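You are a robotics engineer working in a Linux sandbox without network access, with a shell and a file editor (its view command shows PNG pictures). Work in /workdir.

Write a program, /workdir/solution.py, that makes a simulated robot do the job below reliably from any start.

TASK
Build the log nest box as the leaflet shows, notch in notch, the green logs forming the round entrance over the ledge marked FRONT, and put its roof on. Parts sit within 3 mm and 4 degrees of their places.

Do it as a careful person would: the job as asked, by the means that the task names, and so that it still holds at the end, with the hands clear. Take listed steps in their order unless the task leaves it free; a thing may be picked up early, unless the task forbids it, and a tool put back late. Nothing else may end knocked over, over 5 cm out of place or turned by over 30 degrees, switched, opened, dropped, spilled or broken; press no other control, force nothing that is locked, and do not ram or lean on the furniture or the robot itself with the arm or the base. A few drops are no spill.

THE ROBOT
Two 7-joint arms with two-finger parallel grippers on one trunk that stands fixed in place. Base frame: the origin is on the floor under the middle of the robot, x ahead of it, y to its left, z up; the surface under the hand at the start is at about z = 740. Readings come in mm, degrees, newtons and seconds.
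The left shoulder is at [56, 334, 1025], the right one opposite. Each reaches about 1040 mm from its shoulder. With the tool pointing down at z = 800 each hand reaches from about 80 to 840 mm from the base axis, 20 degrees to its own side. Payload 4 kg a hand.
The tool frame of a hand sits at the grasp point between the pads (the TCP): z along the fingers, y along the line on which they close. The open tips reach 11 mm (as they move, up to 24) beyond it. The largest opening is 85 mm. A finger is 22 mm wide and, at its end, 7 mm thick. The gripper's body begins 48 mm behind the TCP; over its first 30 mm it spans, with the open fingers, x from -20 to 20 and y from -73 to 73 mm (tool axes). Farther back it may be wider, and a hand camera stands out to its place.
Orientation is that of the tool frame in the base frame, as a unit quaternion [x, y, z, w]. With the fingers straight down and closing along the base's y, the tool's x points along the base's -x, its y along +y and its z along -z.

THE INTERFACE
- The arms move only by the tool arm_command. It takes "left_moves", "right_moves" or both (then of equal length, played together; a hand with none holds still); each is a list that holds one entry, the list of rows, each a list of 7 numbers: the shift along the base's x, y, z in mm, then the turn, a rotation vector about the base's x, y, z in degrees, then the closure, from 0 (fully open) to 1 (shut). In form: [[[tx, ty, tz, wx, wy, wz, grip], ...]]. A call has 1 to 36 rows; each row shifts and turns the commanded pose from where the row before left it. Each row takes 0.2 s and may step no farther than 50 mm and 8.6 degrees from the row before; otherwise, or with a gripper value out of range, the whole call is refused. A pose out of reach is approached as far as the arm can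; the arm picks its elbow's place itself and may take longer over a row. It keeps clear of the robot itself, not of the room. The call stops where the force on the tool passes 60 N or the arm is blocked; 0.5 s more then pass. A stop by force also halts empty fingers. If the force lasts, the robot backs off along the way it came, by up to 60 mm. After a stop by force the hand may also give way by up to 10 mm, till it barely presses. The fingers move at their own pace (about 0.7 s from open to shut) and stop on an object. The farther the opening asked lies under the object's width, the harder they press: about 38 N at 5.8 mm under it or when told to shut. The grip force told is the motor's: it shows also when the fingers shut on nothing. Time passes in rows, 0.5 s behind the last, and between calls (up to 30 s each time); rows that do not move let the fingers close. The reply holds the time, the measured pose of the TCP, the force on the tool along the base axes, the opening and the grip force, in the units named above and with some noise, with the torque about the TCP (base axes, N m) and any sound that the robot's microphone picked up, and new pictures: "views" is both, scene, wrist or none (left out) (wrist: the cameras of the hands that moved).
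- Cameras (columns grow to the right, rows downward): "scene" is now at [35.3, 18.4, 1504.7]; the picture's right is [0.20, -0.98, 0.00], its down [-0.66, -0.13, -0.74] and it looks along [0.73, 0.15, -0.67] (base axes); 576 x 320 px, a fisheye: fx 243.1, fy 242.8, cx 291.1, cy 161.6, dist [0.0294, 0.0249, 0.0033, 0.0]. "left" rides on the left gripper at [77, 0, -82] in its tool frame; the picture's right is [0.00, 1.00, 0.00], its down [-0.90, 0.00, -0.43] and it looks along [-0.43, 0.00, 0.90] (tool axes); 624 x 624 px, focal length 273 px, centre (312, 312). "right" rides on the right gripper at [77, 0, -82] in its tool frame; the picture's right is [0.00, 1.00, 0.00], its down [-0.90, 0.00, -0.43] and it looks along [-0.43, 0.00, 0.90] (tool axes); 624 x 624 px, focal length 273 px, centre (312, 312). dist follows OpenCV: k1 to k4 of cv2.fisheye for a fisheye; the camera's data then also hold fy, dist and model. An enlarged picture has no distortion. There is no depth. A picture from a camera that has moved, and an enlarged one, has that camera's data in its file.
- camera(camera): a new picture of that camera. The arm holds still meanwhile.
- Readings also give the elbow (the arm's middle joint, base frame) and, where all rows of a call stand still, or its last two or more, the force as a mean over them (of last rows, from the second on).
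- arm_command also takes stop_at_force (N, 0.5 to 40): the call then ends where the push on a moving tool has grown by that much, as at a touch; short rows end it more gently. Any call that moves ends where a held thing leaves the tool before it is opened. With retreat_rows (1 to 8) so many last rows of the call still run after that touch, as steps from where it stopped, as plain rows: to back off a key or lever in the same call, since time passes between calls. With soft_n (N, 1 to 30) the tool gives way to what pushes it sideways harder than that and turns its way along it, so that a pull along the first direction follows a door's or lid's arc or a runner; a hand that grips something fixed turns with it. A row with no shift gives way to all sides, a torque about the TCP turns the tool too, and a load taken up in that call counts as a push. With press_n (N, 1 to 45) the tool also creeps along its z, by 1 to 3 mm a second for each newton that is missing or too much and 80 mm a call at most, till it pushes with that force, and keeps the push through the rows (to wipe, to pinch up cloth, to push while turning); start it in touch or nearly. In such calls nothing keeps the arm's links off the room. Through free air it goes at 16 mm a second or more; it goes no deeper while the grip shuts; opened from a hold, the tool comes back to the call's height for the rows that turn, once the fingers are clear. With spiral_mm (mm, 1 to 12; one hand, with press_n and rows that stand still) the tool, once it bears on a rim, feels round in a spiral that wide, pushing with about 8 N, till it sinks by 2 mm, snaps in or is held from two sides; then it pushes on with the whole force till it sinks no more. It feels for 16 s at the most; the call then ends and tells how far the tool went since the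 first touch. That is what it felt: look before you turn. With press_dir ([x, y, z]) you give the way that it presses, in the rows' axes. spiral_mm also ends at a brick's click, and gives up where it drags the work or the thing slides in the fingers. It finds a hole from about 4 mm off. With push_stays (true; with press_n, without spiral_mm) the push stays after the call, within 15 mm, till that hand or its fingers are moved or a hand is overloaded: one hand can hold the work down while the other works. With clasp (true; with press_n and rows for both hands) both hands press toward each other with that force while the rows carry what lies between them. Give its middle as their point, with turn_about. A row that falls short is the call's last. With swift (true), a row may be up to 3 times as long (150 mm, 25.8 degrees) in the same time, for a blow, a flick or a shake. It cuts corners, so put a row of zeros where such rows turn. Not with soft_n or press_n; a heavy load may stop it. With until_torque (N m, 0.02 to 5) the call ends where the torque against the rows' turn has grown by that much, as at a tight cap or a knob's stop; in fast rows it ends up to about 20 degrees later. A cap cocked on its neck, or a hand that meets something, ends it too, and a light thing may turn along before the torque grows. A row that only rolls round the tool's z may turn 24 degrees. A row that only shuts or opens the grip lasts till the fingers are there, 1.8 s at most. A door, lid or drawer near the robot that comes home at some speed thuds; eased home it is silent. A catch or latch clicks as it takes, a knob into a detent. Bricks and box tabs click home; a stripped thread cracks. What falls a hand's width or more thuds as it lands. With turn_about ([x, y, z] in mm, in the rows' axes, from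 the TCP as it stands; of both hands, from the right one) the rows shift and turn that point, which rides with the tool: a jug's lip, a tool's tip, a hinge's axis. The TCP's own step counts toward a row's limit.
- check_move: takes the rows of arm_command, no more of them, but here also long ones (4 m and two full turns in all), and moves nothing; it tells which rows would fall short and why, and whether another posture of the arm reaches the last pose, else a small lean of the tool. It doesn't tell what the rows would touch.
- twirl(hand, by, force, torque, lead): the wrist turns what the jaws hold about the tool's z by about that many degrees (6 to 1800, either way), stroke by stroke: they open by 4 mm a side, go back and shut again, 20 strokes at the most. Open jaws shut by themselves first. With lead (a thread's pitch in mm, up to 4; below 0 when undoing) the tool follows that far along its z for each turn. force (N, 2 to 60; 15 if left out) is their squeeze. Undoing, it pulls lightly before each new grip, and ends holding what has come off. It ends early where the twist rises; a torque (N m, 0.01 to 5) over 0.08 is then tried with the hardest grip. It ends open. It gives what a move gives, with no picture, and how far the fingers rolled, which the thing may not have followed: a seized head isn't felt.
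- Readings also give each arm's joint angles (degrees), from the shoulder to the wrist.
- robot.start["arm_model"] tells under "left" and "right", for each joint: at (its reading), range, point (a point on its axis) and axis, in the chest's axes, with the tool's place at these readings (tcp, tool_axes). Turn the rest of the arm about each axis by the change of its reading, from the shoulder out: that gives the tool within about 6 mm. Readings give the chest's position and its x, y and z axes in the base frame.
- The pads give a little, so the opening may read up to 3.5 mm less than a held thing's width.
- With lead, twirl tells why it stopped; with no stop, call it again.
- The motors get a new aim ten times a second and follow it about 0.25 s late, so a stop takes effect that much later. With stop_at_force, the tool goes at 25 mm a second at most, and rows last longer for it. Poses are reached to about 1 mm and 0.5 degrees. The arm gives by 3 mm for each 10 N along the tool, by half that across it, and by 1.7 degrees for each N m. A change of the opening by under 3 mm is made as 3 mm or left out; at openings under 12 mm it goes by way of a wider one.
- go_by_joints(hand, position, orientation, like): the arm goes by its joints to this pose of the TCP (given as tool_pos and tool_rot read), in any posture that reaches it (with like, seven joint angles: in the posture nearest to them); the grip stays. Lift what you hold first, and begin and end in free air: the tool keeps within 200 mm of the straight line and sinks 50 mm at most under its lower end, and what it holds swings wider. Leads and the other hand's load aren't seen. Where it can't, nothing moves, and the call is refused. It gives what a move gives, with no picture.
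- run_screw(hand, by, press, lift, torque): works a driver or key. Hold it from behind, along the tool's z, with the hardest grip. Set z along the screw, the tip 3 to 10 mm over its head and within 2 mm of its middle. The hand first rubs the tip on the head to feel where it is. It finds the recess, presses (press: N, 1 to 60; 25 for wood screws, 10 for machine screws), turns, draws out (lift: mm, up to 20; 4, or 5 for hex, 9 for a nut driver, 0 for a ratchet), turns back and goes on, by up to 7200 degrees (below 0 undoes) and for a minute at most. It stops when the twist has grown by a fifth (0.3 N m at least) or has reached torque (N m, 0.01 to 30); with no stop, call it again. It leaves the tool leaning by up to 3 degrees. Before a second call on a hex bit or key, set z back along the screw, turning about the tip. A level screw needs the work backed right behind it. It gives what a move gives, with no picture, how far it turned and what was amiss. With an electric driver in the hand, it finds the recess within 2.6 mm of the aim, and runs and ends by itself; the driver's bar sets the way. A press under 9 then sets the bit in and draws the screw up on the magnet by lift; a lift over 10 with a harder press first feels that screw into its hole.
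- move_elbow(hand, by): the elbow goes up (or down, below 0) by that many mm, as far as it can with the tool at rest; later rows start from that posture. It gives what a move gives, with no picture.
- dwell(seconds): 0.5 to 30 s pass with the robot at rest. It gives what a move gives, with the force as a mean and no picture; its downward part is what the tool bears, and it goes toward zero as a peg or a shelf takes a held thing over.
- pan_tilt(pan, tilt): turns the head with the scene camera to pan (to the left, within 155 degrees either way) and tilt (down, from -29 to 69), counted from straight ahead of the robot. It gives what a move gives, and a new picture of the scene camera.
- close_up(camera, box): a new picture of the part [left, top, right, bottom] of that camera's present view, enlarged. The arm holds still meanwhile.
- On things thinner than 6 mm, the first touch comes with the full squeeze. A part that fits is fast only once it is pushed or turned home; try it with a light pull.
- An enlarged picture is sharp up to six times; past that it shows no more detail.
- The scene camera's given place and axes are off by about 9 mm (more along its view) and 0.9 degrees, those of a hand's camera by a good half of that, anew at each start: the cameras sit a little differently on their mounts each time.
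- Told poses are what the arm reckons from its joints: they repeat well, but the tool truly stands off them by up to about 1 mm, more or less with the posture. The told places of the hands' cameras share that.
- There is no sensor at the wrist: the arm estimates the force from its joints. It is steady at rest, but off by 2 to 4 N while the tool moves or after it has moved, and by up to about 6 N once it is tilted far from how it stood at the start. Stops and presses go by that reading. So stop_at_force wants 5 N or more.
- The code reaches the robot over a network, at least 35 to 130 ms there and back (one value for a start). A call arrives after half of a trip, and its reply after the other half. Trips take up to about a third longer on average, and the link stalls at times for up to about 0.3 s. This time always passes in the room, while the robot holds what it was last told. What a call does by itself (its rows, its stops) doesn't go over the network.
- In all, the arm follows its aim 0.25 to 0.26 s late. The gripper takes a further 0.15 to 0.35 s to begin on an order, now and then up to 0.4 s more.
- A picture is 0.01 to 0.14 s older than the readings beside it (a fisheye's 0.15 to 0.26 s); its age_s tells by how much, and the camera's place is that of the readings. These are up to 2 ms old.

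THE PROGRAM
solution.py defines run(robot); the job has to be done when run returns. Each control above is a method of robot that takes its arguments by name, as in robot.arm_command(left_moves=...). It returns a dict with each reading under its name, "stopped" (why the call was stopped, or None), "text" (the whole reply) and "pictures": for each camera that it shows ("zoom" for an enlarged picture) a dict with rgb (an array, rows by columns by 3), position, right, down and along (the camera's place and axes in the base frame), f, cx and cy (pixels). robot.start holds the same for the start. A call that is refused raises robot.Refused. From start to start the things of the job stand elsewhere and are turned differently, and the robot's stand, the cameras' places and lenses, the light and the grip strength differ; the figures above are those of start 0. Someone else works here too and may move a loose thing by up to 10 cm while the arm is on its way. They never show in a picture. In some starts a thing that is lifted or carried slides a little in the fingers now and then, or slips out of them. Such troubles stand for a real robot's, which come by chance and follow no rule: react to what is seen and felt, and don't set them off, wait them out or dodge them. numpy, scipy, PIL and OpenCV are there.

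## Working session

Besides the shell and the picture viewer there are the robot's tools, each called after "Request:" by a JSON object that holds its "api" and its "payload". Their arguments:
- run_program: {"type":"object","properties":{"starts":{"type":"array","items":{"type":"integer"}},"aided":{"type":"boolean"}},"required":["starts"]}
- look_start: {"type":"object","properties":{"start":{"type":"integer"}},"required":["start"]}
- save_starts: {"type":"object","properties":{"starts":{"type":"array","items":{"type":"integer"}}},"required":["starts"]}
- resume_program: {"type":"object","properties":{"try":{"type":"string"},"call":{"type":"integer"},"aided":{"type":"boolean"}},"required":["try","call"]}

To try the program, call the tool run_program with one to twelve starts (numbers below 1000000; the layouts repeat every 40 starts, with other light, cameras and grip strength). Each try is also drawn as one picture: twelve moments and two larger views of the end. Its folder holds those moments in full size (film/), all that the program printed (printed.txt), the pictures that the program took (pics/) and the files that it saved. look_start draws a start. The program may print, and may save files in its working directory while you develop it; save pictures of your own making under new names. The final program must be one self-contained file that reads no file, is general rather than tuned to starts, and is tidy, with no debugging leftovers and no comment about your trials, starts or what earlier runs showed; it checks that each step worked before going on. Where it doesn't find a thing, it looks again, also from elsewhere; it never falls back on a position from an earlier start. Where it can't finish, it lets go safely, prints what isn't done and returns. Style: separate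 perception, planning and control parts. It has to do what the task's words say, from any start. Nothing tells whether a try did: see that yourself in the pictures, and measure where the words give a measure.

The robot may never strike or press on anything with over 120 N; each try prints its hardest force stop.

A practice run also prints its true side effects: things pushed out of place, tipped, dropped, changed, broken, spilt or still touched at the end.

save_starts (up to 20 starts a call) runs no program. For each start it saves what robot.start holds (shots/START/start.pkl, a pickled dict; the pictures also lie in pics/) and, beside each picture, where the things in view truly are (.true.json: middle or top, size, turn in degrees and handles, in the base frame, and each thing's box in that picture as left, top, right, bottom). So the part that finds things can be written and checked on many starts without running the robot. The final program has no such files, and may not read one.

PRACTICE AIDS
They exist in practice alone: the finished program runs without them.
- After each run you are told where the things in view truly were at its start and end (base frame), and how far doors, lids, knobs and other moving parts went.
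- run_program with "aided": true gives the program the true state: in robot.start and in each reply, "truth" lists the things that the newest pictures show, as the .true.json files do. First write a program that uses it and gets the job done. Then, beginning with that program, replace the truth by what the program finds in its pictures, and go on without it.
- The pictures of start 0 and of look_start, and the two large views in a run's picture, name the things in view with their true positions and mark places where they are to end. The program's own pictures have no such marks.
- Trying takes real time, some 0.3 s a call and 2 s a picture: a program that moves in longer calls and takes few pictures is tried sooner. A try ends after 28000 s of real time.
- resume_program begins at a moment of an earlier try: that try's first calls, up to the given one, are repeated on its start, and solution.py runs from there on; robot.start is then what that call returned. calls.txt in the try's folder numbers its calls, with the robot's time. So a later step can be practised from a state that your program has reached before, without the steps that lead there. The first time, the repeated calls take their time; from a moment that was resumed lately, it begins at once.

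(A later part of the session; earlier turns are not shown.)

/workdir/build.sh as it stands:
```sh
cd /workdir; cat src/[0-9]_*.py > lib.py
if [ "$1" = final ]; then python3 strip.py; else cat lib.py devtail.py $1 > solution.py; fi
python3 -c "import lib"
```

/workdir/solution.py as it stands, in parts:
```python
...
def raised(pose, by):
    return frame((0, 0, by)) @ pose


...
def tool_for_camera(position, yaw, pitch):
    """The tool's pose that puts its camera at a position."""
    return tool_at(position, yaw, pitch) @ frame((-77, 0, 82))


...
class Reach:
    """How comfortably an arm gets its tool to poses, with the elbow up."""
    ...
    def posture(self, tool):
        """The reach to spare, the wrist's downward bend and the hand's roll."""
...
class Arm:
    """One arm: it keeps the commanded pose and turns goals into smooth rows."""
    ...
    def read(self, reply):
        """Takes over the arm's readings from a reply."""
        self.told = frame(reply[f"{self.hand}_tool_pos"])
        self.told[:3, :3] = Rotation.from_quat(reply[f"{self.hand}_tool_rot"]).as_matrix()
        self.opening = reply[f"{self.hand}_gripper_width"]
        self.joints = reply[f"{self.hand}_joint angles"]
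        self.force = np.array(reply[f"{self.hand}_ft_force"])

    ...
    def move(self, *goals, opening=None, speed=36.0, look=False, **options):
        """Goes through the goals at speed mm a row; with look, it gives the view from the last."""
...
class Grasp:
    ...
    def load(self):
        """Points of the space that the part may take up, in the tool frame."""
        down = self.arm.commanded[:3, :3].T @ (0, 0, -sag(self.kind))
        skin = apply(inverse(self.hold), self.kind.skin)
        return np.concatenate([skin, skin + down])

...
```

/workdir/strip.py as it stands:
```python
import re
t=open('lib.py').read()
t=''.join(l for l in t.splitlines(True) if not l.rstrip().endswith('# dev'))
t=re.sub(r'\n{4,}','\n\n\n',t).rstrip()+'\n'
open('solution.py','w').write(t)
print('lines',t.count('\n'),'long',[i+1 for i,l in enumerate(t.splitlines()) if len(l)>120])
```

```bash
cd /workdir && grep -n "self.force = " src/*.py && sed -i 's/\(self.force = np.array(reply\[f"{self.hand}_ft_force"\])\)$/\1  # dev/' src/5_*.py && sh build.sh final && grep -n "\.force" solution.py; sed -n 26,34p solution.py; sed -n 1533,1542p solution.py; python3 -c "import solution; print('ok')"; md5sum solution.py; cp solution.py final_v1.py; rm -rf src_b6; cp -r src src_b6
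```

```text
src/5_control.py:33:        self.force = np.array(reply[f"{self.hand}_ft_force"])
lines 2119 long []


# ======================================================================================
# Geometry
# ======================================================================================

def frame(position=(0, 0, 0), yaw=0.0, pitch=0.0, roll=0.0):
    """The pose at a position, turned about z, with its x raised by pitch, rolled about its x."""
    pose = np.eye(4)
        return list(spots[skyline.headroom(spots, kind.skin) > -kind.elbow_room - 0.5])


# ======================================================================================
# Control
# ======================================================================================

class Stopped(Exception):
    """A move ended before its goal."""

ok
67ae77f16ee5608c448976c2059cbf62  solution.py
```

Request:
{"api": "run_program", "payload": {"starts": [20,21,22,23,24,25,26,27,28,29]}}

```text
start 20: the program ran to its end; ended at 843 s after 330 calls; force stops 0; side effects: none; picture: runs/030_start20/film.png
truly, at the start (base frame, mm): wall log middle [591.0, 130.0, 756.0], turned -2.0 degrees; wall log middle [576.0, 206.0, 756.0], turned 2.0 degrees; wall log middle [578.0, 261.0, 756.0], turned -2.0 degrees; wall log middle [579.0, 313.0, 756.0], turned 5.0 degrees; wall log middle [583.0, 365.0, 756.0], turned -7.0 degrees; wall log middle [586.0, 453.0, 756.0], turned 177.0 degrees; wall log middle [772.0, 150.0, 756.0], turned 4.0 degrees; wall log middle [782.0, 196.0, 756.0], turned 2.0 degrees; entrance log middle [656.0, -121.0, 756.0], turned 4.0 degrees; wall log middle [781.0, 252.0, 756.0], turned 1.0 degrees; wall log middle [769.0, 305.0, 756.0], turned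 1.0 degrees; wall log middle [788.0, 363.0, 756.0], turned 5.0 degrees; entrance log middle [587.0, -184.0, 756.0], turned -14.0 degrees; wall log middle [785.0, 461.0, 756.0], turned 20.0 degrees; wall log middle [565.0, -267.0, 756.0], turned -3.0 degrees; wall log middle [585.0, -311.0, 756.0], turned 0.0 degrees
truly, at the end (base frame, mm): wall log middle [657.0, 0.0, 772.0], turned -90.0 degrees; wall log middle [715.0, 58.0, 854.0], turned 0.0 degrees; wall log middle [716.0, 58.0, 886.0], turned -180.0 degrees; wall log middle [715.0, 58.0, 789.0], turned 0.0 degrees; entrance log middle [657.0, 0.0, 837.0], turned -90.0 degrees; wall log middle [715.0, -58.0, 789.0], turned 0.0 degrees; wall log middle [715.0, -58.0, 886.0], turned 0.0 degrees; wall log middle [715.0, -58.0, 821.0], turned 0.0 degrees; entrance log middle [657.0, 0.0, 870.0], turned 90.0 degrees; wall log middle [715.0, -58.0, 854.0], turned 0.0 degrees; wall log middle [657.0, 0.0, 805.0], turned -90.0 degrees; gable middle [773.0, -1.0, 922.0], turned -90.0 degrees; gable middle [657.0, 0.0, 922.0], turned -90.0 degrees; nest box roof middle [716.0, 0.0, 940.0], turned -90.0 degrees

start 21: the program ran to its end; ended at 564 s after 208 calls; force stops 0; side effects: none; picture: runs/030_start21/film.png
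truly, at the start (base frame, mm): wall log middle [581.0, 228.0, 756.0], turned 12.0 degrees; wall log middle [583.0, 312.0, 756.0], turned -3.0 degrees; wall log middle [560.0, 371.0, 756.0], turned 1.0 degrees; wall log middle [573.0, 420.0, 756.0], turned -2.0 degrees; wall log middle [590.0, 473.0, 756.0], turned -1.0 degrees; wall log middle [562.0, 535.0, 756.0], turned -6.0 degrees; wall log middle [801.0, 251.0, 756.0], turned -1.0 degrees; wall log middle [776.0, 291.0, 756.0], turned -1.0 degrees; entrance log middle [603.0, -34.0, 756.0], turned -7.0 degrees; wall log middle [786.0, 337.0, 756.0], turned -1.0 degrees; wall log middle [803.0, 399.0, 756.0], turned -10.0 degrees; wall log middle [828.0, 471.0, 756.0], turned 0.0 degrees; entrance log middle [612.0, -103.0, 756.0], turned -8.0 degrees; wall log middle [840.0, 507.0, 756.0], turned 0.0 degrees; wall log middle [612.0, -160.0, 756.0], turned -4.0 degrees; wall log middle [587.0, -206.0, 756.0], turned 3.0 degrees
truly, at the end (base frame, mm): wall log middle [658.0, 100.0, 772.0], turned 90.0 degrees; wall log middle [716.0, 42.0, 821.0], turned 0.0 degrees; wall log middle [657.0, 100.0, 805.0], turned -90.0 degrees; wall log middle [715.0, 158.0, 854.0], turned 0.0 degrees; wall log middle [715.0, 42.0, 854.0], turned 0.0 degrees; wall log middle [773.0, 100.0, 870.0], turned -90.0 degrees; wall log middle [715.0, 42.0, 789.0], turned 0.0 degrees; wall log middle [716.0, 158.0, 821.0], turned 0.0 degrees; entrance log middle [658.0, 100.0, 837.0], turned -90.0 degrees; wall log middle [715.0, 158.0, 789.0], turned 0.0 degrees; wall log middle [773.0, 100.0, 805.0], turned -90.0 degrees; wall log middle [716.0, 158.0, 886.0], turned 0.0 degrees; entrance log middle [658.0, 100.0, 870.0],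 turned -90.0 degrees; wall log middle [715.0, 42.0, 886.0], turned 0.0 degrees; wall log middle [774.0, 100.0, 772.0], turned -90.0 degrees; wall log middle [773.0, 100.0, 837.0], turned -90.0 degrees

start 22: the program ran to its end; ended at 768 s after 290 calls; force stops 0; side effects: none; picture: runs/030_start22/film.png
truly, at the start (base frame, mm): wall log middle [579.0, 158.0, 756.0], turned 2.0 degrees; wall log middle [589.0, 210.0, 756.0], turned -5.0 degrees; wall log middle [596.0, 265.0, 756.0], turned 3.0 degrees; wall log middle [579.0, 318.0, 756.0], turned 0.0 degrees; wall log middle [585.0, 363.0, 756.0], turned -1.0 degrees; wall log middle [692.0, 462.0, 756.0], turned -2.0 degrees; wall log middle [806.0, 158.0, 756.0], turned -2.0 degrees; wall log middle [800.0, 219.0, 756.0], turned -3.0 degrees; entrance log middle [594.0, -150.0, 756.0], turned 176.0 degrees; wall log middle [780.0, 259.0, 756.0], turned 0.0 degrees; wall log middle [786.0, 314.0, 756.0], turned 2.0 degrees; wall log middle [766.0, 367.0, 756.0], turned 3.0 degrees; entrance log middle [585.0, -207.0, 756.0], turned -1.0 degrees; wall log middle [883.0, 419.0, 756.0], turned 2.0 degrees; wall log middle [566.0, -257.0, 756.0], turned 7.0 degrees; wall log middle [576.0, -328.0, 756.0], turned -1.0 degrees
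truly, at the end (base frame, mm): wall log middle [657.0, 0.0, 772.0], turned -90.0 degrees; wall log middle [773.0, 0.0, 772.0], turned 90.0 degrees; wall log middle [773.0, 0.0, 805.0], turned 90.0 degrees; wall log middle [773.0, 1.0, 837.0], turned 90.0 degrees; wall log middle [715.0, 58.0, 821.0], turned 0.0 degrees; wall log middle [716.0, 58.0, 854.0], turned 0.0 degrees; wall log middle [716.0, -58.0, 854.0], turned 0.0 degrees; wall log middle [716.0, 58.0, 886.0], turned 0.0 degrees; entrance log middle [657.0, 0.0, 837.0], turned -90.0 degrees; wall log middle [716.0, 58.0, 789.0], turned 0.0 degrees; wall log middle [657.0, 0.0, 805.0], turned -90.0 degrees; entrance log middle [657.0, 0.0, 870.0], turned 90.0 degrees; wall log middle [715.0, -58.0, 886.0], turned 0.0 degrees; wall log middle [773.0, 0.0, 870.0], turned -90.0 degrees; wall log middle [715.0, -58.0, 821.0], turned 0.0 degrees; gable middle [774.0, 1.0, 922.0], turned -90.0 degrees

start 23: the program ran to its end; ended at 622 s after 233 calls; force stops 0; side effects: none; picture: runs/030_start23/film.png
truly, at the start (base frame, mm): wall log middle [546.0, 135.0, 756.0], turned 6.0 degrees; wall log middle [530.0, 213.0, 756.0], turned 6.0 degrees; wall log middle [515.0, 263.0, 756.0], turned 2.0 degrees; wall log middle [526.0, 311.0, 756.0], turned -6.0 degrees; wall log middle [542.0, 374.0, 756.0], turned 4.0 degrees; wall log middle [530.0, 435.0, 756.0], turned 13.0 degrees; wall log middle [754.0, 130.0, 756.0], turned 6.0 degrees; wall log middle [732.0, 192.0, 756.0], turned 2.0 degrees; entrance log middle [510.0, -117.0, 756.0], turned 1.0 degrees; wall log middle [756.0, 244.0, 756.0], turned -6.0 degrees; wall log middle [741.0, 301.0, 756.0], turned 1.0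 degrees; wall log middle [752.0, 353.0, 756.0], turned 3.0 degrees; entrance log middle [510.0, -155.0, 756.0], turned -1.0 degrees; wall log middle [769.0, 429.0, 756.0], turned -11.0 degrees; wall log middle [517.0, -252.0, 756.0], turned 0.0 degrees; wall log middle [533.0, -303.0, 756.0], turned 177.0 degrees
truly, at the end (base frame, mm): wall log middle [665.0, 58.0, 886.0], turned 0.0 degrees; wall log middle [724.0, 0.0, 772.0], turned 90.0 degrees; wall log middle [724.0, 0.0, 837.0], turned 90.0 degrees; wall log middle [607.0, 0.0, 805.0], turned -90.0 degrees; wall log middle [666.0, 58.0, 821.0], turned 0.0 degrees; wall log middle [665.0, 58.0, 854.0], turned 0.0 degrees; wall log middle [608.0, 0.0, 772.0], turned -90.0 degrees; wall log middle [666.0, 58.0, 789.0], turned 0.0 degrees; entrance log middle [608.0, 0.0, 837.0], turned 90.0 degrees; wall log middle [665.0, -58.0, 854.0], turned 0.0 degrees; entrance log middle [607.0, 0.0, 870.0], turned -90.0 degrees; wall log middle [665.0, -59.0, 886.0], turned 0.0 degrees; wall log middle [723.0, 0.0, 805.0], turned -90.0 degrees; wall log middle [723.0, 0.0, 870.0], turned 90.0 degrees; gable middle [607.0, 0.0, 922.0], turned 90.0 degrees; nest box roof middle [665.0, -1.0, 940.0], turned -90.0 degrees

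start 24: the program ran to its end; ended at 556 s after 205 calls; force stops 0; side effects: none; picture: runs/030_start24/film.png
truly, at the start (base frame, mm): wall log middle [531.0, 145.0, 756.0], turned 13.0 degrees; wall log middle [520.0, 215.0, 756.0], turned 4.0 degrees; wall log middle [516.0, 266.0, 756.0], turned -2.0 degrees; wall log middle [535.0, 311.0, 756.0], turned 0.0 degrees; wall log middle [530.0, 374.0, 756.0], turned -3.0 degrees; wall log middle [522.0, 447.0, 756.0], turned -2.0 degrees; wall log middle [744.0, 143.0, 756.0], turned 5.0 degrees; wall log middle [720.0, 193.0, 756.0], turned -1.0 degrees; entrance log middle [569.0, -151.0, 756.0], turned -13.0 degrees; wall log middle [726.0, 252.0, 756.0], turned -1.0 degrees; wall log middle [756.0, 310.0, 756.0], turned 2.0 degrees; wall log middle [794.0, 372.0, 756.0], turned 4.0 degrees; entrance log middle [535.0, -207.0, 756.0], turned -1.0 degrees; wall log middle [791.0, 448.0, 756.0], turned 0.0 degrees; wall log middle [519.0, -263.0, 756.0], turned 4.0 degrees; wall log middle [545.0, -314.0, 756.0], turned 3.0 degrees
truly, at the end (base frame, mm): wall log middle [665.0, -58.0, 789.0], turned 0.0 degrees; wall log middle [607.0, 0.0, 805.0], turned -90.0 degrees; wall log middle [607.0, 0.0, 772.0], turned -90.0 degrees; entrance log middle [607.0, -1.0, 837.0], turned -90.0 degrees; wall log middle [665.0, -58.0, 821.0], turned 0.0 degrees; wall log middle [665.0, -58.0, 854.0], turned 0.0 degrees; entrance log middle [607.0, 0.0, 870.0], turned -90.0 degrees; wall log middle [665.0, 58.0, 886.0], turned 0.0 degrees; wall log middle [665.0, -58.0, 886.0], turned 0.0 degrees; gable middle [723.0, 0.0, 922.0], turned -90.0 degrees; gable middle [607.0, 1.0, 922.0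], turned 90.0 degrees; nest box roof middle [665.0, 0.0, 940.0], turned -90.0 degrees

start 25: the program ran to its end; ended at 600 s after 233 calls; force stops 0; side effects: none; picture: runs/030_start25/film.png
truly, at the start (base frame, mm): wall log middle [540.0, 142.0, 756.0], turned 10.0 degrees; wall log middle [523.0, 212.0, 756.0], turned 2.0 degrees; wall log middle [535.0, 259.0, 756.0], turned -1.0 degrees; wall log middle [529.0, 323.0, 756.0], turned -1.0 degrees; wall log middle [546.0, 373.0, 756.0], turned 2.0 degrees; wall log middle [525.0, 433.0, 756.0], turned -6.0 degrees; wall log middle [747.0, 148.0, 756.0], turned 0.0 degrees; wall log middle [727.0, 202.0, 756.0], turned 10.0 degrees; entrance log middle [558.0, -148.0, 756.0], turned -1.0 degrees; wall log middle [753.0, 264.0, 756.0], turned 4.0 degrees; wall log middle [723.0, 312.0, 756.0], turned 4.0 degrees; wall log middle [738.0, 369.0, 756.0], turned 0.0 degrees; entrance log middle [544.0, -205.0, 756.0], turned -7.0 degrees; wall log middle [721.0, 442.0, 756.0], turned -7.0 degrees; wall log middle [524.0, -262.0, 756.0], turned 1.0 degrees; wall log middle [530.0, -314.0, 756.0], turned 0.0 degrees
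truly, at the end (base frame, mm): wall log middle [665.0, -58.0, 789.0], turned 0.0 degrees; wall log middle [607.0, -1.0, 805.0], turned -90.0 degrees; wall log middle [607.0, -1.0, 772.0], turned -90.0 degrees; wall log middle [665.0, -58.0, 854.0], turned 0.0 degrees; entrance log middle [607.0, 0.0, 837.0], turned 90.0 degrees; wall log middle [665.0, -58.0, 821.0], turned 0.0 degrees; wall log middle [666.0, 58.0, 886.0], turned 0.0 degrees; entrance log middle [607.0, 0.0, 870.0], turned 90.0 degrees; wall log middle [723.0, 0.0, 870.0], turned -90.0 degrees; wall log middle [665.0, -58.0, 886.0], turned 0.0 degrees; gable middle [608.0, 0.0, 922.0], turned 90.0 degrees; nest box roof middle [665.0, 0.0, 940.0], turned -90.0 degrees

start 26: the program ran to its end; ended at 549 s after 203 calls; force stops 0; side effects: none; picture: runs/030_start26/film.png
truly, at the start (base frame, mm): wall log middle [530.0, 56.0, 756.0], turned 2.0 degrees; wall log middle [518.0, 103.0, 756.0], turned 4.0 degrees; wall log middle [537.0, 168.0, 756.0], turned 5.0 degrees; wall log middle [535.0, 218.0, 756.0], turned 5.0 degrees; wall log middle [542.0, 270.0, 756.0], turned 3.0 degrees; wall log middle [539.0, 336.0, 756.0], turned -5.0 degrees; wall log middle [791.0, 56.0, 756.0], turned 1.0 degrees; wall log middle [741.0, 102.0, 756.0], turned -7.0 degrees; entrance log middle [628.0, -243.0, 756.0], turned -20.0 degrees; wall log middle [811.0, 158.0, 756.0], turned 1.0 degrees; wall log middle [749.0, 211.0, 756.0], turned -7.0 degrees; wall log middle [726.0, 258.0, 756.0], turned -1.0 degrees; entrance log middle [535.0, -307.0, 756.0], turned -1.0 degrees; wall log middle [724.0, 326.0, 756.0], turned -3.0 degrees; wall log middle [537.0, -345.0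, 756.0], turned 1.0 degrees; wall log middle [552.0, -397.0, 756.0], turned -2.0 degrees
truly, at the end (base frame, mm): wall log middle [723.0, -100.0, 772.0], turned 90.0 degrees; wall log middle [723.0, -100.0, 805.0], turned 90.0 degrees; wall log middle [665.0, -158.0, 821.0], turned 0.0 degrees; wall log middle [723.0, -100.0, 837.0], turned 90.0 degrees; wall log middle [723.0, -100.0, 870.0], turned 90.0 degrees; wall log middle [607.0, -100.0, 772.0], turned -90.0 degrees; wall log middle [665.0, -158.0, 789.0], turned 0.0 degrees; entrance log middle [607.0, -100.0, 837.0], turned 90.0 degrees; wall log middle [665.0, -42.0, 886.0], turned 0.0 degrees; wall log middle [607.0, -100.0, 805.0], turned -90.0 degrees; entrance log middle [607.0, -100.0, 870.0], turned 90.0 degrees; wall log middle [665.0, -158.0, 886.0], turned 0.0 degrees; wall log middle [665.0, -158.0, 854.0], turned 0.0 degrees; gable middle [608.0, -100.0, 922.0], turned 90.0 degrees; nest box roof middle [665.0, -101.0, 940.0], turned -90.0 degrees

start 27: the program ran to its end; ended at 790 s after 290 calls; force stops 0; side effects: none; picture: runs/030_start27/film.png
truly, at the start (base frame, mm): wall log middle [534.0, 197.0, 756.0], turned -9.0 degrees; wall log middle [532.0, 256.0, 756.0], turned 6.0 degrees; wall log middle [530.0, 307.0, 756.0], turned -1.0 degrees; wall log middle [550.0, 373.0, 756.0], turned -1.0 degrees; wall log middle [535.0, 413.0, 756.0], turned -1.0 degrees; wall log middle [541.0, 460.0, 756.0], turned 2.0 degrees; wall log middle [718.0, 188.0, 756.0], turned 14.0 degrees; wall log middle [733.0, 264.0, 756.0], turned 2.0 degrees; entrance log middle [599.0, -115.0, 756.0], turned 0.0 degrees; wall log middle [730.0, 309.0, 756.0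], turned 0.0 degrees; wall log middle [733.0, 367.0, 756.0], turned 2.0 degrees; wall log middle [759.0, 419.0, 756.0], turned -4.0 degrees; entrance log middle [544.0, -163.0, 756.0], turned 0.0 degrees; wall log middle [638.0, 516.0, 756.0], turned -13.0 degrees; wall log middle [510.0, -212.0, 756.0], turned 0.0 degrees; wall log middle [603.0, -267.0, 756.0], turned 1.0 degrees
truly, at the end (base frame, mm): wall log middle [607.0, 50.0, 772.0], turned 90.0 degrees; wall log middle [665.0, -8.0, 789.0], turned 0.0 degrees; wall log middle [607.0, 50.0, 805.0], turned -90.0 degrees; wall log middle [665.0, -8.0, 886.0], turned 0.0 degrees; wall log middle [665.0, 108.0, 886.0], turned 0.0 degrees; entrance log middle [607.0, 50.0, 837.0], turned 90.0 degrees; entrance log middle [607.0, 50.0, 870.0], turned 90.0 degrees; wall log middle [665.0, -8.0, 854.0], turned 0.0 degrees; wall log middle [665.0, -8.0, 821.0], turned 0.0 degrees; gable middle [723.0, 50.0, 922.0], turned -90.0 degrees; gable middle [607.0, 51.0, 922.0], turned -90.0 degrees; nest box roof middle [665.0, 50.0, 940.0], turned -90.0 degrees

start 28: the program ran to its end; ended at 572 s after 215 calls; force stops 0; side effects: none; picture: runs/030_start28/film.png
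truly, at the start (base frame, mm): wall log middle [519.0, 232.0, 756.0], turned 3.0 degrees; wall log middle [514.0, 310.0, 756.0], turned -9.0 degrees; wall log middle [535.0, 359.0, 756.0], turned -1.0 degrees; wall log middle [544.0, 409.0, 756.0], turned 1.0 degrees; wall log middle [537.0, 470.0, 756.0], turned 173.0 degrees; wall log middle [591.0, 569.0, 756.0], turned -8.0 degrees; wall log middle [730.0, 225.0, 756.0], turned 7.0 degrees; wall log middle [745.0, 321.0, 756.0], turned 0.0 degrees; entrance log middle [659.0, -26.0, 756.0], turned 2.0 degrees; wall log middle [730.0, 359.0, 756.0], turned 0.0 degrees; wall log middle [724.0, 406.0, 756.0], turned -1.0 degrees; wall log middle [730.0, 468.0, 756.0], turned -6.0 degrees; entrance log middle [514.0, -86.0, 756.0], turned -14.0 degrees; wall log middle [741.0, 516.0, 756.0], turned -3.0 degrees; wall log middle [534.0, -158.0, 756.0], turned 8.0 degrees; wall log middle [535.0, -211.0, 756.0], turned 0.0 degrees
truly, at the end (base frame, mm): wall log middle [607.0, 100.0, 772.0], turned 90.0 degrees; wall log middle [666.0, 158.0, 789.0], turned 0.0 degrees; wall log middle [608.0, 99.0, 805.0], turned -90.0 degrees; wall log middle [665.0, 157.0, 821.0], turned 0.0 degrees; wall log middle [665.0, 41.0, 821.0], turned 180.0 degrees; wall log middle [665.0, 42.0, 854.0], turned 0.0 degrees; wall log middle [665.0, 157.0, 886.0], turned 0.0 degrees; entrance log middle [607.0, 100.0, 837.0], turned 90.0 degrees; wall log middle [665.0, 42.0, 886.0], turned 0.0 degrees; entrance log middle [607.0, 100.0, 870.0], turned 90.0 degrees; wall log middle [665.0, 158.0, 854.0], turned 0.0 degrees; wall log middle [666.0, 41.0, 789.0], turned 0.0 degrees; gable middle [723.0, 100.0, 922.0], turned 90.0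 degrees; gable middle [607.0, 100.0, 922.0], turned -90.0 degrees; nest box roof middle [665.0, 100.0, 940.0], turned -90.0 degrees

start 29: the program ran to its end; ended at 624 s after 236 calls; force stops 0; side effects: none; picture: runs/030_start29/film.png
truly, at the start (base frame, mm): wall log middle [586.0, 181.0, 756.0], turned -1.0 degrees; wall log middle [578.0, 229.0, 756.0], turned 7.0 degrees; wall log middle [577.0, 303.0, 756.0], turned -1.0 degrees; wall log middle [581.0, 352.0, 756.0], turned -2.0 degrees; wall log middle [587.0, 412.0, 756.0], turned -7.0 degrees; wall log middle [598.0, 484.0, 756.0], turned 2.0 degrees; wall log middle [809.0, 193.0, 756.0], turned 6.0 degrees; wall log middle [812.0, 270.0, 756.0], turned 2.0 degrees; entrance log middle [670.0, -85.0, 756.0], turned -175.0 degrees; wall log middle [778.0, 316.0, 756.0], turned 4.0 degrees; wall log middle [775.0, 369.0, 756.0], turned -1.0 degrees; wall log middle [803.0, 418.0, 756.0], turned -3.0 degrees; entrance log middle [572.0, -138.0, 756.0], turned 0.0 degrees; wall log middle [803.0, 509.0, 756.0], turned 34.0 degrees; wall log middle [587.0, -196.0, 756.0], turned -2.0 degrees; wall log middle [562.0, -242.0, 756.0], turned -4.0 degrees
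truly, at the end (base frame, mm): wall log middle [658.0, 50.0, 772.0], turned -90.0 degrees; wall log middle [716.0, 108.0, 886.0], turned 0.0 degrees; wall log middle [715.0, -8.0, 789.0], turned 0.0 degrees; entrance log middle [658.0, 50.0, 837.0], turned 90.0 degrees; wall log middle [658.0, 50.0, 805.0], turned -90.0 degrees; wall log middle [716.0, -8.0, 821.0], turned 0.0 degrees; wall log middle [716.0, -8.0, 854.0], turned 0.0 degrees; entrance log middle [658.0, 50.0, 870.0], turned -90.0 degrees; wall log middle [716.0, -8.0, 886.0], turned 0.0 degrees; wall log middle [774.0, 50.0, 837.0], turned -90.0 degrees; gable middle [774.0, 50.0, 922.0], turned -90.0 degrees; gable middle [658.0, 50.0, 922.0], turned -90.0 degrees; nest box roof middle [715.0, 50.0, 940.0], turned -90.0 degrees
```

```bash
cd /workdir; ls runs/030_start20 runs/030_start20/film; for s in 20 21 22 23 24 25 26 27 28 29; do echo "start $s: printed=[$(cat runs/030_start$s/printed.txt)] drops=$(grep -c 'left the tool' runs/030_start$s/calls.txt)"; done; head -c 1500 runs/030_start20/calls.txt; python3 - <<'E'
from PIL import Image
ims=[Image.open(f'/workdir/runs/030_start{s}/film.png').crop((0,600,640,1000)) for s in range(20,30)]
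W=Image.new('RGB',(640*3,360*4))
for i,im in enumerate(ims): W.paste(im.crop((0,20,640,380)),(640*(i%3),360*(i//3)))
W.save('/workdir/pics/end030.png')
E
```

```text
runs/030_start20:
calls.txt
film
film.png
pics
printed.txt
solution.py

runs/030_start20/film:
00_0s.png
01_27s.png
02_65s.png
03_112s.png
04_144s.png
05_209s.png
06_262s.png
07_375s.png
08_464s.png
09_581s.png
10_795s.png
11_843s.png
start 20: printed=[] drops=0
start 21: printed=[] drops=0
start 22: printed=[] drops=0
start 23: printed=[] drops=0
start 24: printed=[] drops=0
start 25: printed=[] drops=0
start 26: printed=[] drops=0
start 27: printed=[] drops=0
start 28: printed=[] drops=0
start 29: printed=[] drops=0
1 6.0 s arm_command
2 11.9 s arm_command
3 13.5 s arm_command
4 15.7 s arm_command
5 17.9 s arm_command
6 20.0 s arm_command
7 22.2 s arm_command
8 26.9 s arm_command
9 29.1 s arm_command
10 32.1 s arm_command
11 34.7 s arm_command
12 37.3 s arm_command
13 42.9 s arm_command
14 44.5 s arm_command
15 46.5 s arm_command
16 48.8 s arm_command
17 51.0 s arm_command
18 53.2 s arm_command
19 57.7 s arm_command
20 59.9 s arm_command
21 62.5 s arm_command
22 65.2 s arm_command
23 67.4 s arm_command
24 95.1 s arm_command
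25 96.6 s arm_command
26 99.2 s arm_command
27 100.5 s arm_command
28 102.3 s arm_command
29 106.3 s arm_command
30 109.3 s arm_command
31 110.5 s arm_command
32 112.3 s arm_command
33 118.1 s arm_command
34 121.3 s arm_command
35 122.9 s arm_command
36 125.5 s arm_command
37 126.9 s arm_command
38 128.7 s arm_command
39 132.2 s arm_command
40 135.3 s arm_command
41 136.6 s arm_command
42 138.4 s arm_command
43 142.9 s arm_command
44 144.3 s arm_command
45 147.0 s arm_command
46 148.3 s arm_command
47 150.1 s arm_command
48 152.2 s arm_command
49 155.3 s arm_command
50 156.6 s arm_command
51 158.4 s arm_command
52 161.4 s arm_command
53 163.1 s arm_command
54 166.3 s arm_command
55 167.6 s arm_command
56 169.0 s arm_command
57 171.5 s arm_command
58 172.7 s arm_command
59 174.1 s arm_command
60 176.8 s arm_command
61 178.0 s arm_command
62 179.5 s arm_command
63 182.1 s arm_command
64 183.5 s arm_command
65 185.0 s arm_command
66 187.6 s arm_command
67 188.8 s arm_com
```

View /workdir/pics/end030.png

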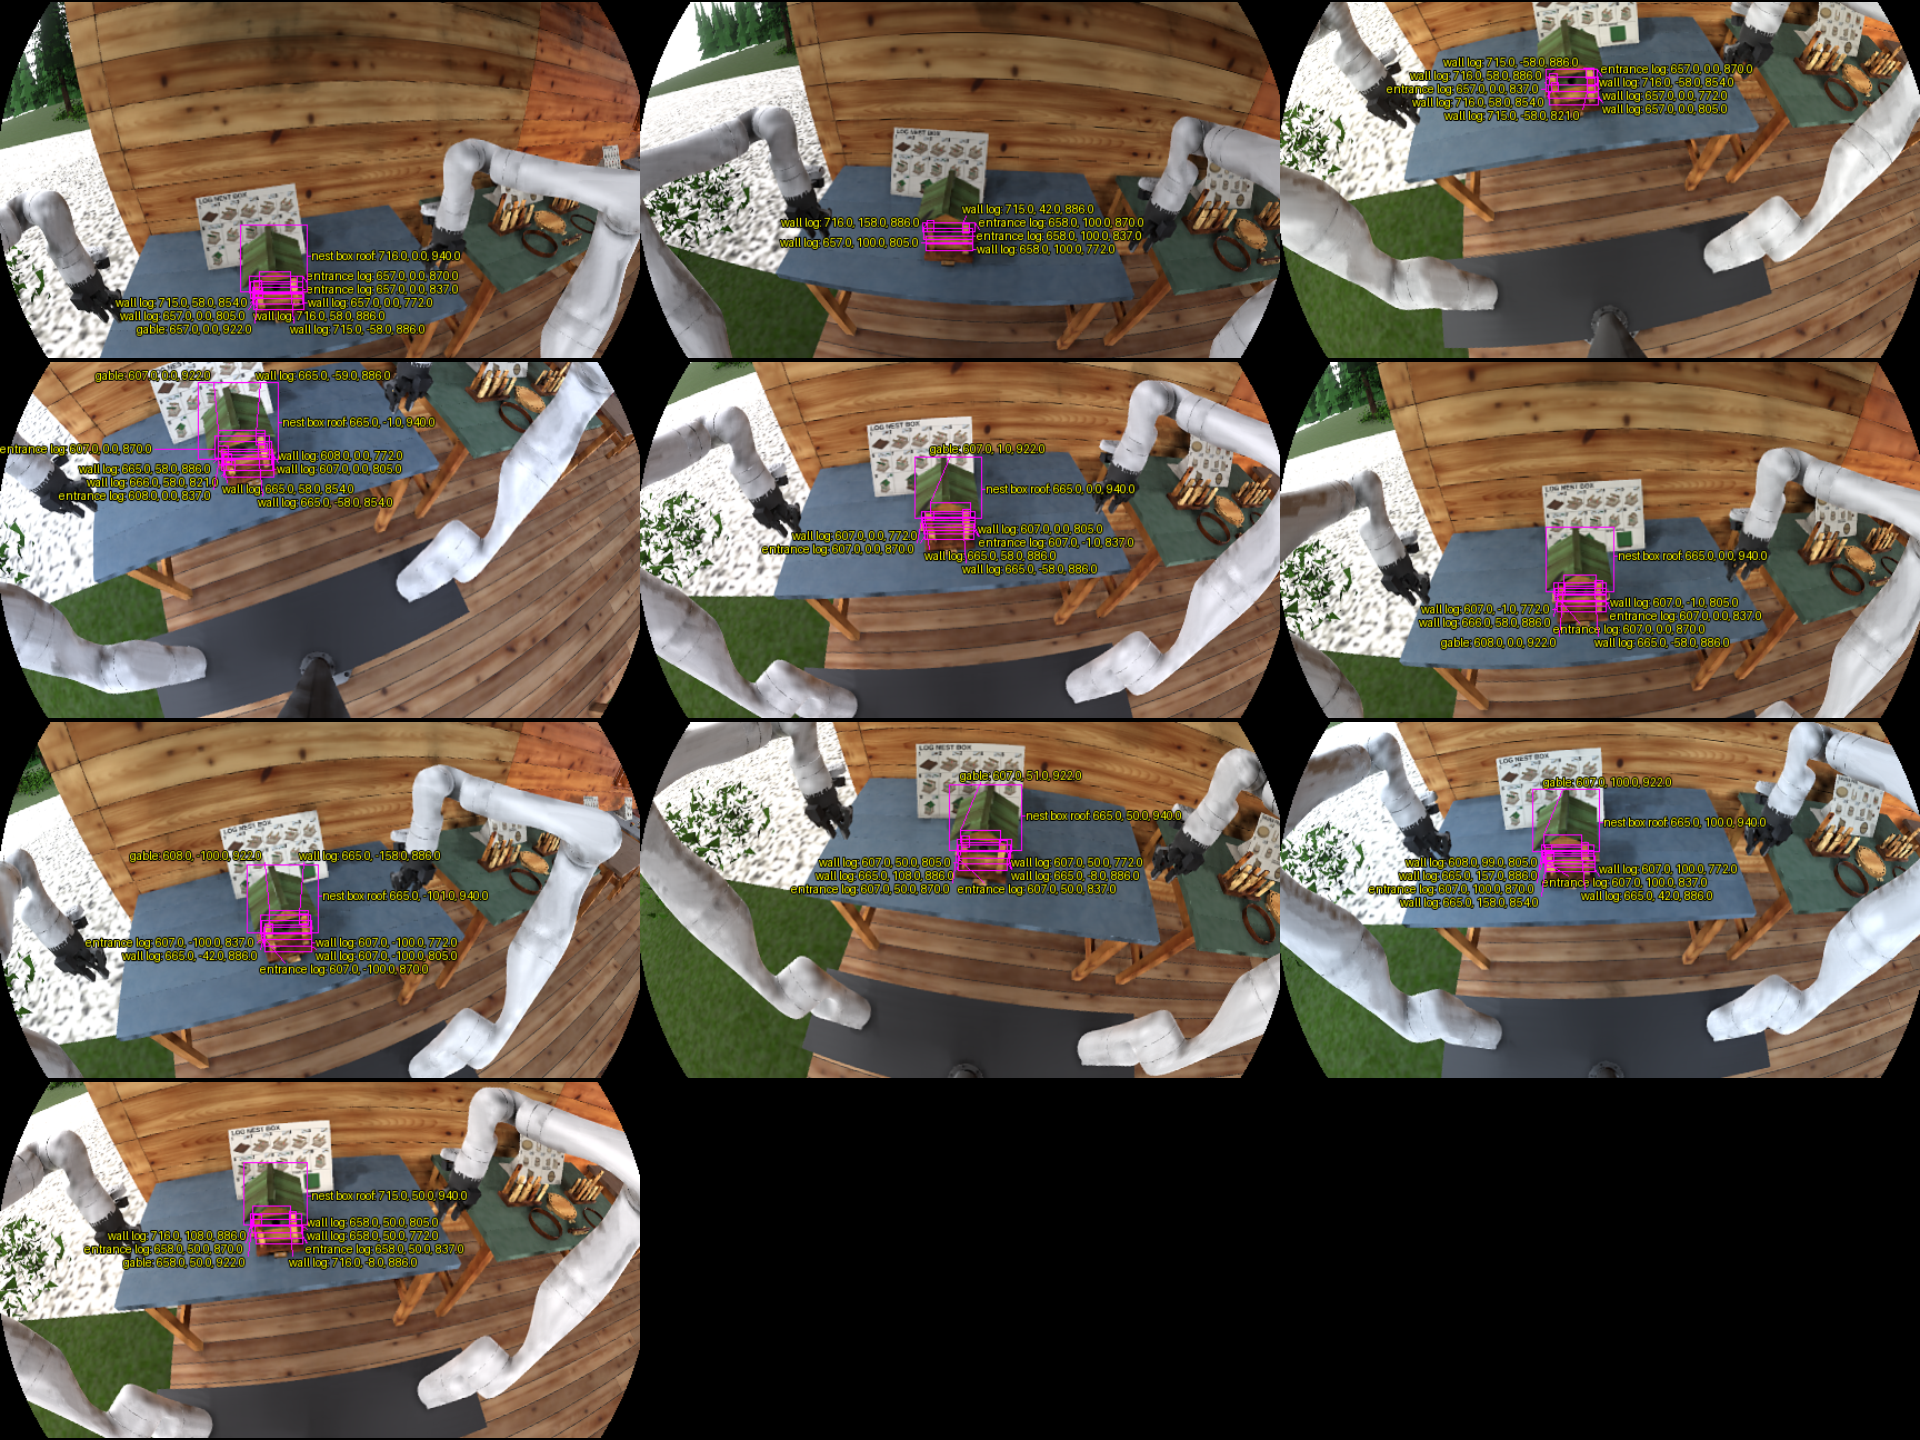

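```bash
cd /workdir && cat devtail.py; ls runs/030_start20/pics | head -8; ls runs/030_start20/pics | wc -l; cat runs/030_start20/pics/$(ls runs/030_start20/pics | grep json | sed -n 40p)
```

```text
# ---- development recorder (not part of the final program)
import pickle, base64, resource, time
_run = run
_STATE = None
_STATES = []
class _Rec:
    def __init__(s, r):
        s._r = r; s.start = dict(_STATE['start'], **r.start) if _STATE else r.start
        s.Refused = r.Refused; s.log = [('start', {}, s._strip(s.start))]
    def _strip(s, r):
        d = {k: v for k, v in r.items() if k not in ('pictures', 'text')}
        d['pictures'] = {c: {k: v for k, v in p.items() if k != 'rgb'} for c, p in r.get('pictures', {}).items()}
        return d
    def __getattr__(s, name):
        f = getattr(s._r, name)
        def call(**kw):
            r = f(**kw); s.log.append((name, kw, s._strip(r))); return r
        return call
def _state(b, rec):
    return dict(call=len(rec.log) - 1, start=rec.log[0][2], cal={h: (a.mount, a.tint) for h, a in b.arms.items()}, bases={h: inverse(a.correction) @ b.built[0].pose for h, a in b.arms.items()},
                top=b.planner.top.pieces, built=len(b.built), loose=[(KINDS.index(p.kind), p.pose.copy()) for p in b.loose],
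                out=[a.hand for a in b.out], closure={h: a.closure for h, a in b.arms.items()})
def _restore(b, st):
    for h, (m, t) in st['cal'].items(): b.arms[h].mount, b.arms[h].tint = m, t
    for h, a in b.arms.items():
        a.correction = st['bases']['left'] @ inverse(st['bases'][h]); a.commanded = a.pose
    b.planner = Planner({h: a.reach for h, a in b.arms.items()}, Part(BASE, st['bases']['left']), Solid(st['top']))
    b.built = b.planner.finished[:st['built']]
    b.loose = [Part(KINDS[k], p) for k, p in st['loose']]
    b.out = [b.arms[h] for h in st['out']]
    for h, c in st.get('closure', {}).items(): b.arms[h].closure = c
def run(robot):
    global trace, _REC, _STATE
    if _STATES: _STATE = min(_STATES, key=lambda s: np.abs(np.r_[robot.start['left_tool_pos'], robot.start['right_tool_pos']] - s['where']).max())
    _REC = rec = _Rec(robot); out = open('trace.txt', 'w'); np.set_printoptions(suppress=True, linewidth=200)
    states = []
    def trace(*words):
        print(len(rec.log) - 1, *[np.round(w, 1) if isinstance(w, np.ndarray) else round(float(w), 2) if isinstance(w, (float, np.floating)) else w for w in words], file=out, flush=True)
    init = Builder.__init__
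    def remember(self, *a):
        init(self, *a); rec.builder = self
    Builder.__init__ = remember
    def dumping(cls, name):
        f = getattr(cls, name)
        def g(self, *a, **k):
            states.append(dict(_state(rec.builder, rec), at=name, args=[x for x in a if isinstance(x, np.ndarray)])); return f(self, *a, **k)
        setattr(cls, name, g)
    dumping(Planner, 'next_step'); dumping(Builder, 'recover'); dumping(Builder, 'search')
    if _STATE:
        def bearings(self):
            _restore(self, _STATE)
            if _STATE['at'] == 'recover': self.recover()
            if _STATE['at'] == 'search': self.search(*_STATE['args'])
        Builder.get_bearings = bearings
    try:
        _run(rec)
    finally:
        trace('END', resource.getrusage(resource.RUSAGE_SELF).ru_maxrss // 1000, 'MB', round(time.process_time()), 's cpu')
        pickle.dump(rec.log, open('log.pkl', 'wb')); pickle.dump(states, open('states.pkl', 'wb'))
000_left.json
000_left.png
000_right.json
000_right.png
000_scene.json
000_scene.png
005_left.json
005_left.png
420
{"position": [821.0, 252.4, 909.4], "right": [0.0137, -0.9999, -0.0036], "down": [-0.9951, -0.014, 0.0975], "along": [-0.0975, 0.0022, -0.9952], "f": 273.4, "cx": 312.0, "cy": 312.0, "age_s": 0.038}
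```

```bash
cd /workdir && cat > endzoom.py <<'E'
import sys,glob,numpy as np,cv2
from PIL import Image,ImageDraw
run=sys.argv[1]; ds=sorted(glob.glob(f'runs/{run}_start*'))
W=Image.new('RGB',(320*5,400*((len(ds)+4)//5)))
for i,d in enumerate(ds):
    im=Image.open(sorted(glob.glob(d+'/film/*.png'))[-1]).convert('RGB'); a=np.float32(im)+5
    g=((a[...,1]>a[...,0]*1.02)&(a[...,1]>a[...,2]*1.35)).astype(np.float32); g[:,:int(.3*a.shape[1])]=0; g[:,int(.68*a.shape[1]):]=0
    y,x=np.unravel_index(cv2.blur(g,(35,35)).argmax(),g.shape)
    c=im.crop((x-48,y-36,x+48,y+84)).resize((320,400),Image.BICUBIC); ImageDraw.Draw(c).text((4,4),d.split('_')[-1],fill='yellow')
    W.paste(c,(320*(i%5),400*(i//5)))
W.save('pics/endzoom.png')
E
python3 endzoom.py 030
```

```text
(no output)
```

View /workdir/pics/endzoom.png

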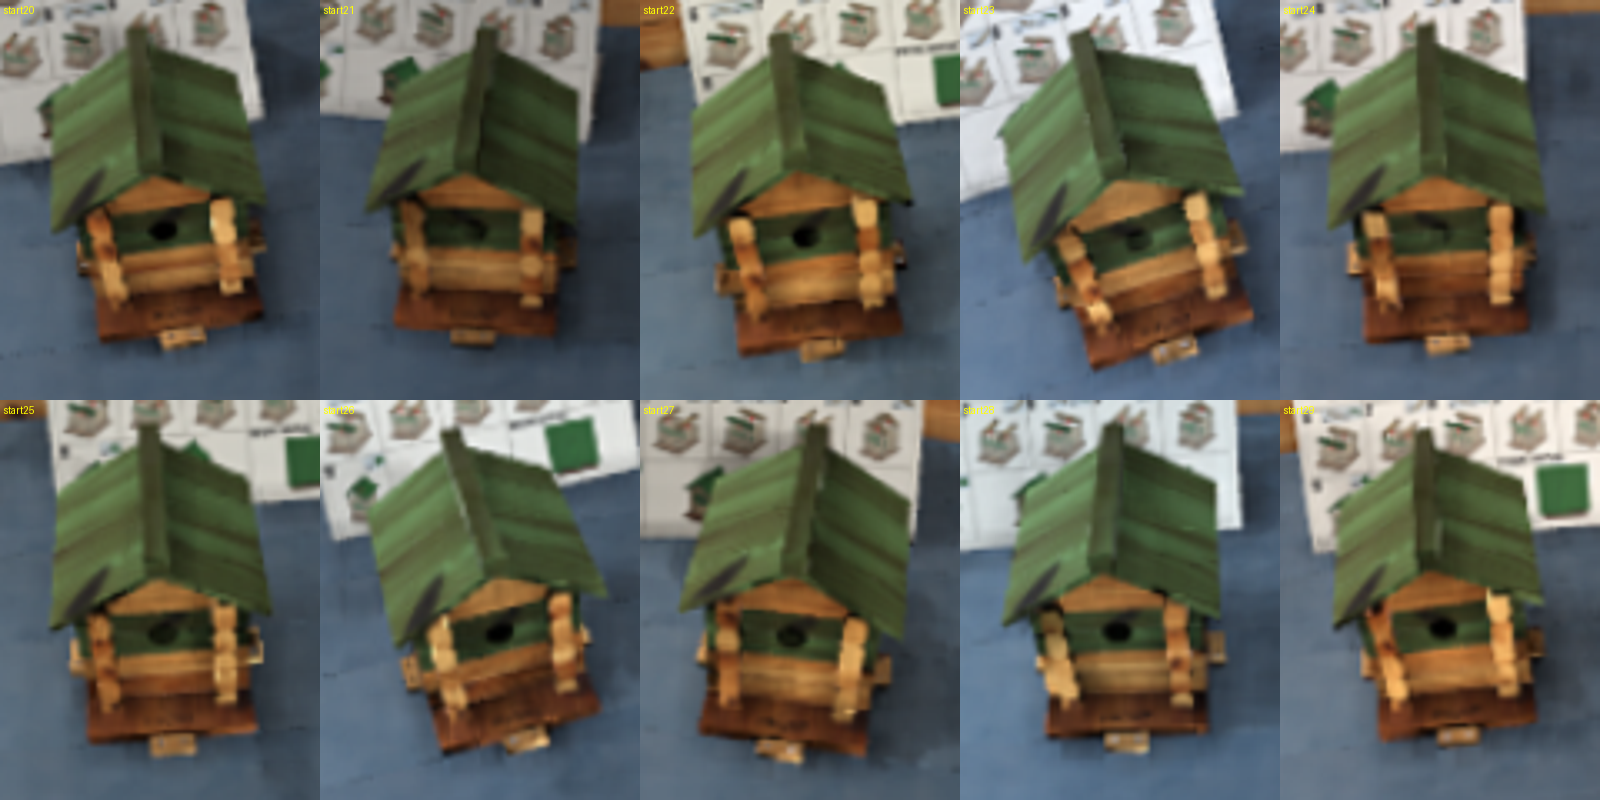

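```bash
cd /workdir && cat > inspect_tail.py <<'E'


def run(robot):
    logs = [t for t in robot.pan_tilt(pan=0, tilt=40)["truth"] if "entrance" in t["name"]] if False else None
    reply = robot.pan_tilt(pan=0, tilt=42)
    truth = reply["truth"]
    print(truth[:1])
    x, y = np.mean([t["middle"][:2] for t in truth if "entrance" in str(t)], axis=0)
    arm = Arm(robot, "left")
    for pose in (tool_for_camera((x - 170, y, 1010), 0, 60), tool_for_camera((x + 40, y, 1180), 0, 20)):
        arm.move(raised(arm.commanded, 1120 - arm.commanded[2, 3]), raised(pose, 1120 - pose[2, 3]), pose)
        reply = robot.camera(camera="left")
        print([(t.get("name"), t["middle"], t.get("turn")) for t in reply["truth"] if "roof" in str(t) or "gable" in str(t)])
E
cat final_v1.py inspect_tail.py > solution.py; python3 - <<'E'
import json,glob
f=sorted(glob.glob('/workdir/shots/*/pics/*.true.json')+glob.glob('/workdir/shots/*/*.true.json'))[0]; print(open(f).read()[:500])
import sys; sys.path.insert(0,'/workdir')
import pickle,lib
st=pickle.load(open('/workdir/runs/029_start179/log.pkl','rb'))[0][2]
r=lib.Reach(st,'left')
for x,y in((607,0),(657,100)):
  for p in (lib.tool_for_camera((x-170,y,1010),0,60), lib.tool_for_camera((x+40,y,1180),0,20)): print(p[:3,3].round(), r.posture(p))
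E
```

```text
{"time_s": 0.0, "things": [{"name": "wall log", "centre": [528.0, 248.0, 756.0], "size": [165.0, 20.0, 32.0], "yaw": 4.0, "tilt": 0, "foot_top_z": [740.0, 772.0], "box": [0, 324, 45, 412]}, {"name": "wall log", "centre": [531.0, 306.0, 756.0], "size": [165.0, 20.0, 32.0], "yaw": -1.0, "tilt": 0, "foot_top_z": [740.0, 772.0], "box": [1, 302, 76, 413]}, {"name": "wall log", "centre": [518.0, 360.0, 756.0], "size": [165.0, 20.0, 32.0], "yaw": -10.0, "tilt": 0, "foot_top_z": [740.0, 772.0], "box": [
[470.  -0. 902.] (np.float64(374.8681674040126), np.float64(-15.995199234699417), np.float64(66.80236638852642))
[ 603.   -0. 1077.] (np.float64(89.49676670556346), np.float64(72.38896784275225), np.float64(37.066654082483694))
[520. 100. 902.] (np.float64(434.3662632444506), np.float64(-38.05318803774541), np.float64(50.22446722032424))
[ 653.  100. 1077.] (np.float64(97.13528151764842), np.float64(69.32401392718317), np.float64(25.282857380216058))
```

```bash
cd /workdir && cat > inspect_tail.py <<'E'


def run(robot):
    reply = robot.pan_tilt(pan=0, tilt=42)
    greens = [t for t in reply["truth"] if "entrance" in t["name"]]
    x, y = greens[0]["centre"][:2]
    l, t, r, b = greens[0]["box"]
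    u, v = (l + r) // 2, (t + b) // 2
    robot.close_up(camera="scene", box=[u - 48, v - 40, u + 48, v + 40])
    arm = Arm(robot, "left")
    pose = tool_for_camera((x + 40, y, 1180), 0, 10)
    arm.move(raised(arm.commanded, 1100 - arm.commanded[2, 3]), pose)
    reply = robot.camera(camera="left")
    print([(t["name"], t["centre"], t["yaw"], t["tilt"]) for t in reply["truth"] if t["name"] != "wall log"])
E
cat final_v1.py inspect_tail.py > solution.py
```

```text
(no output)
```

Request:
{"api": "resume_program", "payload": {"try": "030_start21", "call": 208, "aided": true}}

```text
start 21: the program crashed; ended at 565 s after 1 calls; force stops 0; side effects: none; picture: runs/031_start21/film.png
truly, at the start (base frame, mm): wall log middle [581.0, 228.0, 756.0], turned 12.0 degrees; wall log middle [583.0, 312.0, 756.0], turned -3.0 degrees; wall log middle [560.0, 371.0, 756.0], turned 1.0 degrees; wall log middle [573.0, 420.0, 756.0], turned -2.0 degrees; wall log middle [590.0, 473.0, 756.0], turned -1.0 degrees; wall log middle [562.0, 535.0, 756.0], turned -6.0 degrees; wall log middle [801.0, 251.0, 756.0], turned -1.0 degrees; wall log middle [776.0, 291.0, 756.0], turned -1.0 degrees; entrance log middle [603.0, -34.0, 756.0], turned -7.0 degrees; wall log middle [786.0, 337.0, 756.0], turned -1.0 degrees; wall log middle [803.0, 399.0, 756.0], turned -10.0 degrees; wall log middle [828.0, 471.0, 756.0], turned 0.0 degrees; entrance log middle [612.0, -103.0, 756.0], turned -8.0 degrees; wall log middle [840.0, 507.0, 756.0], turned 0.0 degrees; wall log middle [612.0, -160.0, 756.0], turned -4.0 degrees; wall log middle [587.0, -206.0, 756.0], turned 3.0 degrees
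truly, at the end (base frame, mm): wall log middle [658.0, 100.0, 772.0], turned 90.0 degrees; wall log middle [716.0, 42.0, 821.0], turned 0.0 degrees; wall log middle [657.0, 100.0, 805.0], turned -90.0 degrees; wall log middle [715.0, 158.0, 854.0], turned 0.0 degrees; wall log middle [715.0, 42.0, 854.0], turned 0.0 degrees; wall log middle [773.0, 100.0, 870.0], turned -90.0 degrees; wall log middle [715.0, 42.0, 789.0], turned 0.0 degrees; wall log middle [716.0, 158.0, 821.0], turned 0.0 degrees; entrance log middle [658.0, 100.0, 837.0], turned -90.0 degrees; wall log middle [715.0, 158.0, 789.0], turned 0.0 degrees; wall log middle [716.0, 158.0, 886.0], turned 0.0 degrees; entrance log middle [658.0, 100.0, 870.0], turned -90.0 degrees; wall log middle [715.0, 42.0, 886.0], turned 0.0 degrees; gable middle [657.0, 99.0, 922.0], turned 90.0 degrees; nest box roof middle [715.0, 100.0, 941.0], turned -90.0 degrees
Traceback (most recent call last):
  File "solution.py", line 2126, in run
    l, t, r, b = greens[0]["box"]
                 ~~~~~~~~~^^^^^^^
KeyError: 'box'
```

```bash
cd /workdir && cat > inspect_tail.py <<'E'


def run(robot):
    reply = robot.pan_tilt(pan=0, tilt=42)
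    x, y = [t for t in reply["truth"] if "entrance" in t["name"]][0]["centre"][:2]
    p = reply["pictures"]["scene"]
    d = np.array([p["right"], p["down"], p["along"]]) @ (np.array([x, y, 860]) - p["position"])
    u, v = np.int32(d[:2] / np.hypot(*d[:2]) * np.arctan2(np.hypot(*d[:2]), d[2]) * p["f"] + (p["cx"], p["cy"])).tolist()
    robot.close_up(camera="scene", box=[u - 48, v - 40, u + 48, v + 40])
    arm = Arm(robot, "left")
    pose = tool_for_camera((x + 40, y, 1180), 0, 10)
    arm.move(raised(arm.commanded, 1100 - arm.commanded[2, 3]), pose)
    reply = robot.camera(camera="left")
    print([t for t in reply["truth"] if "log" not in t["name"]])
E
cat final_v1.py inspect_tail.py > solution.py
```

```text
(no output)
```

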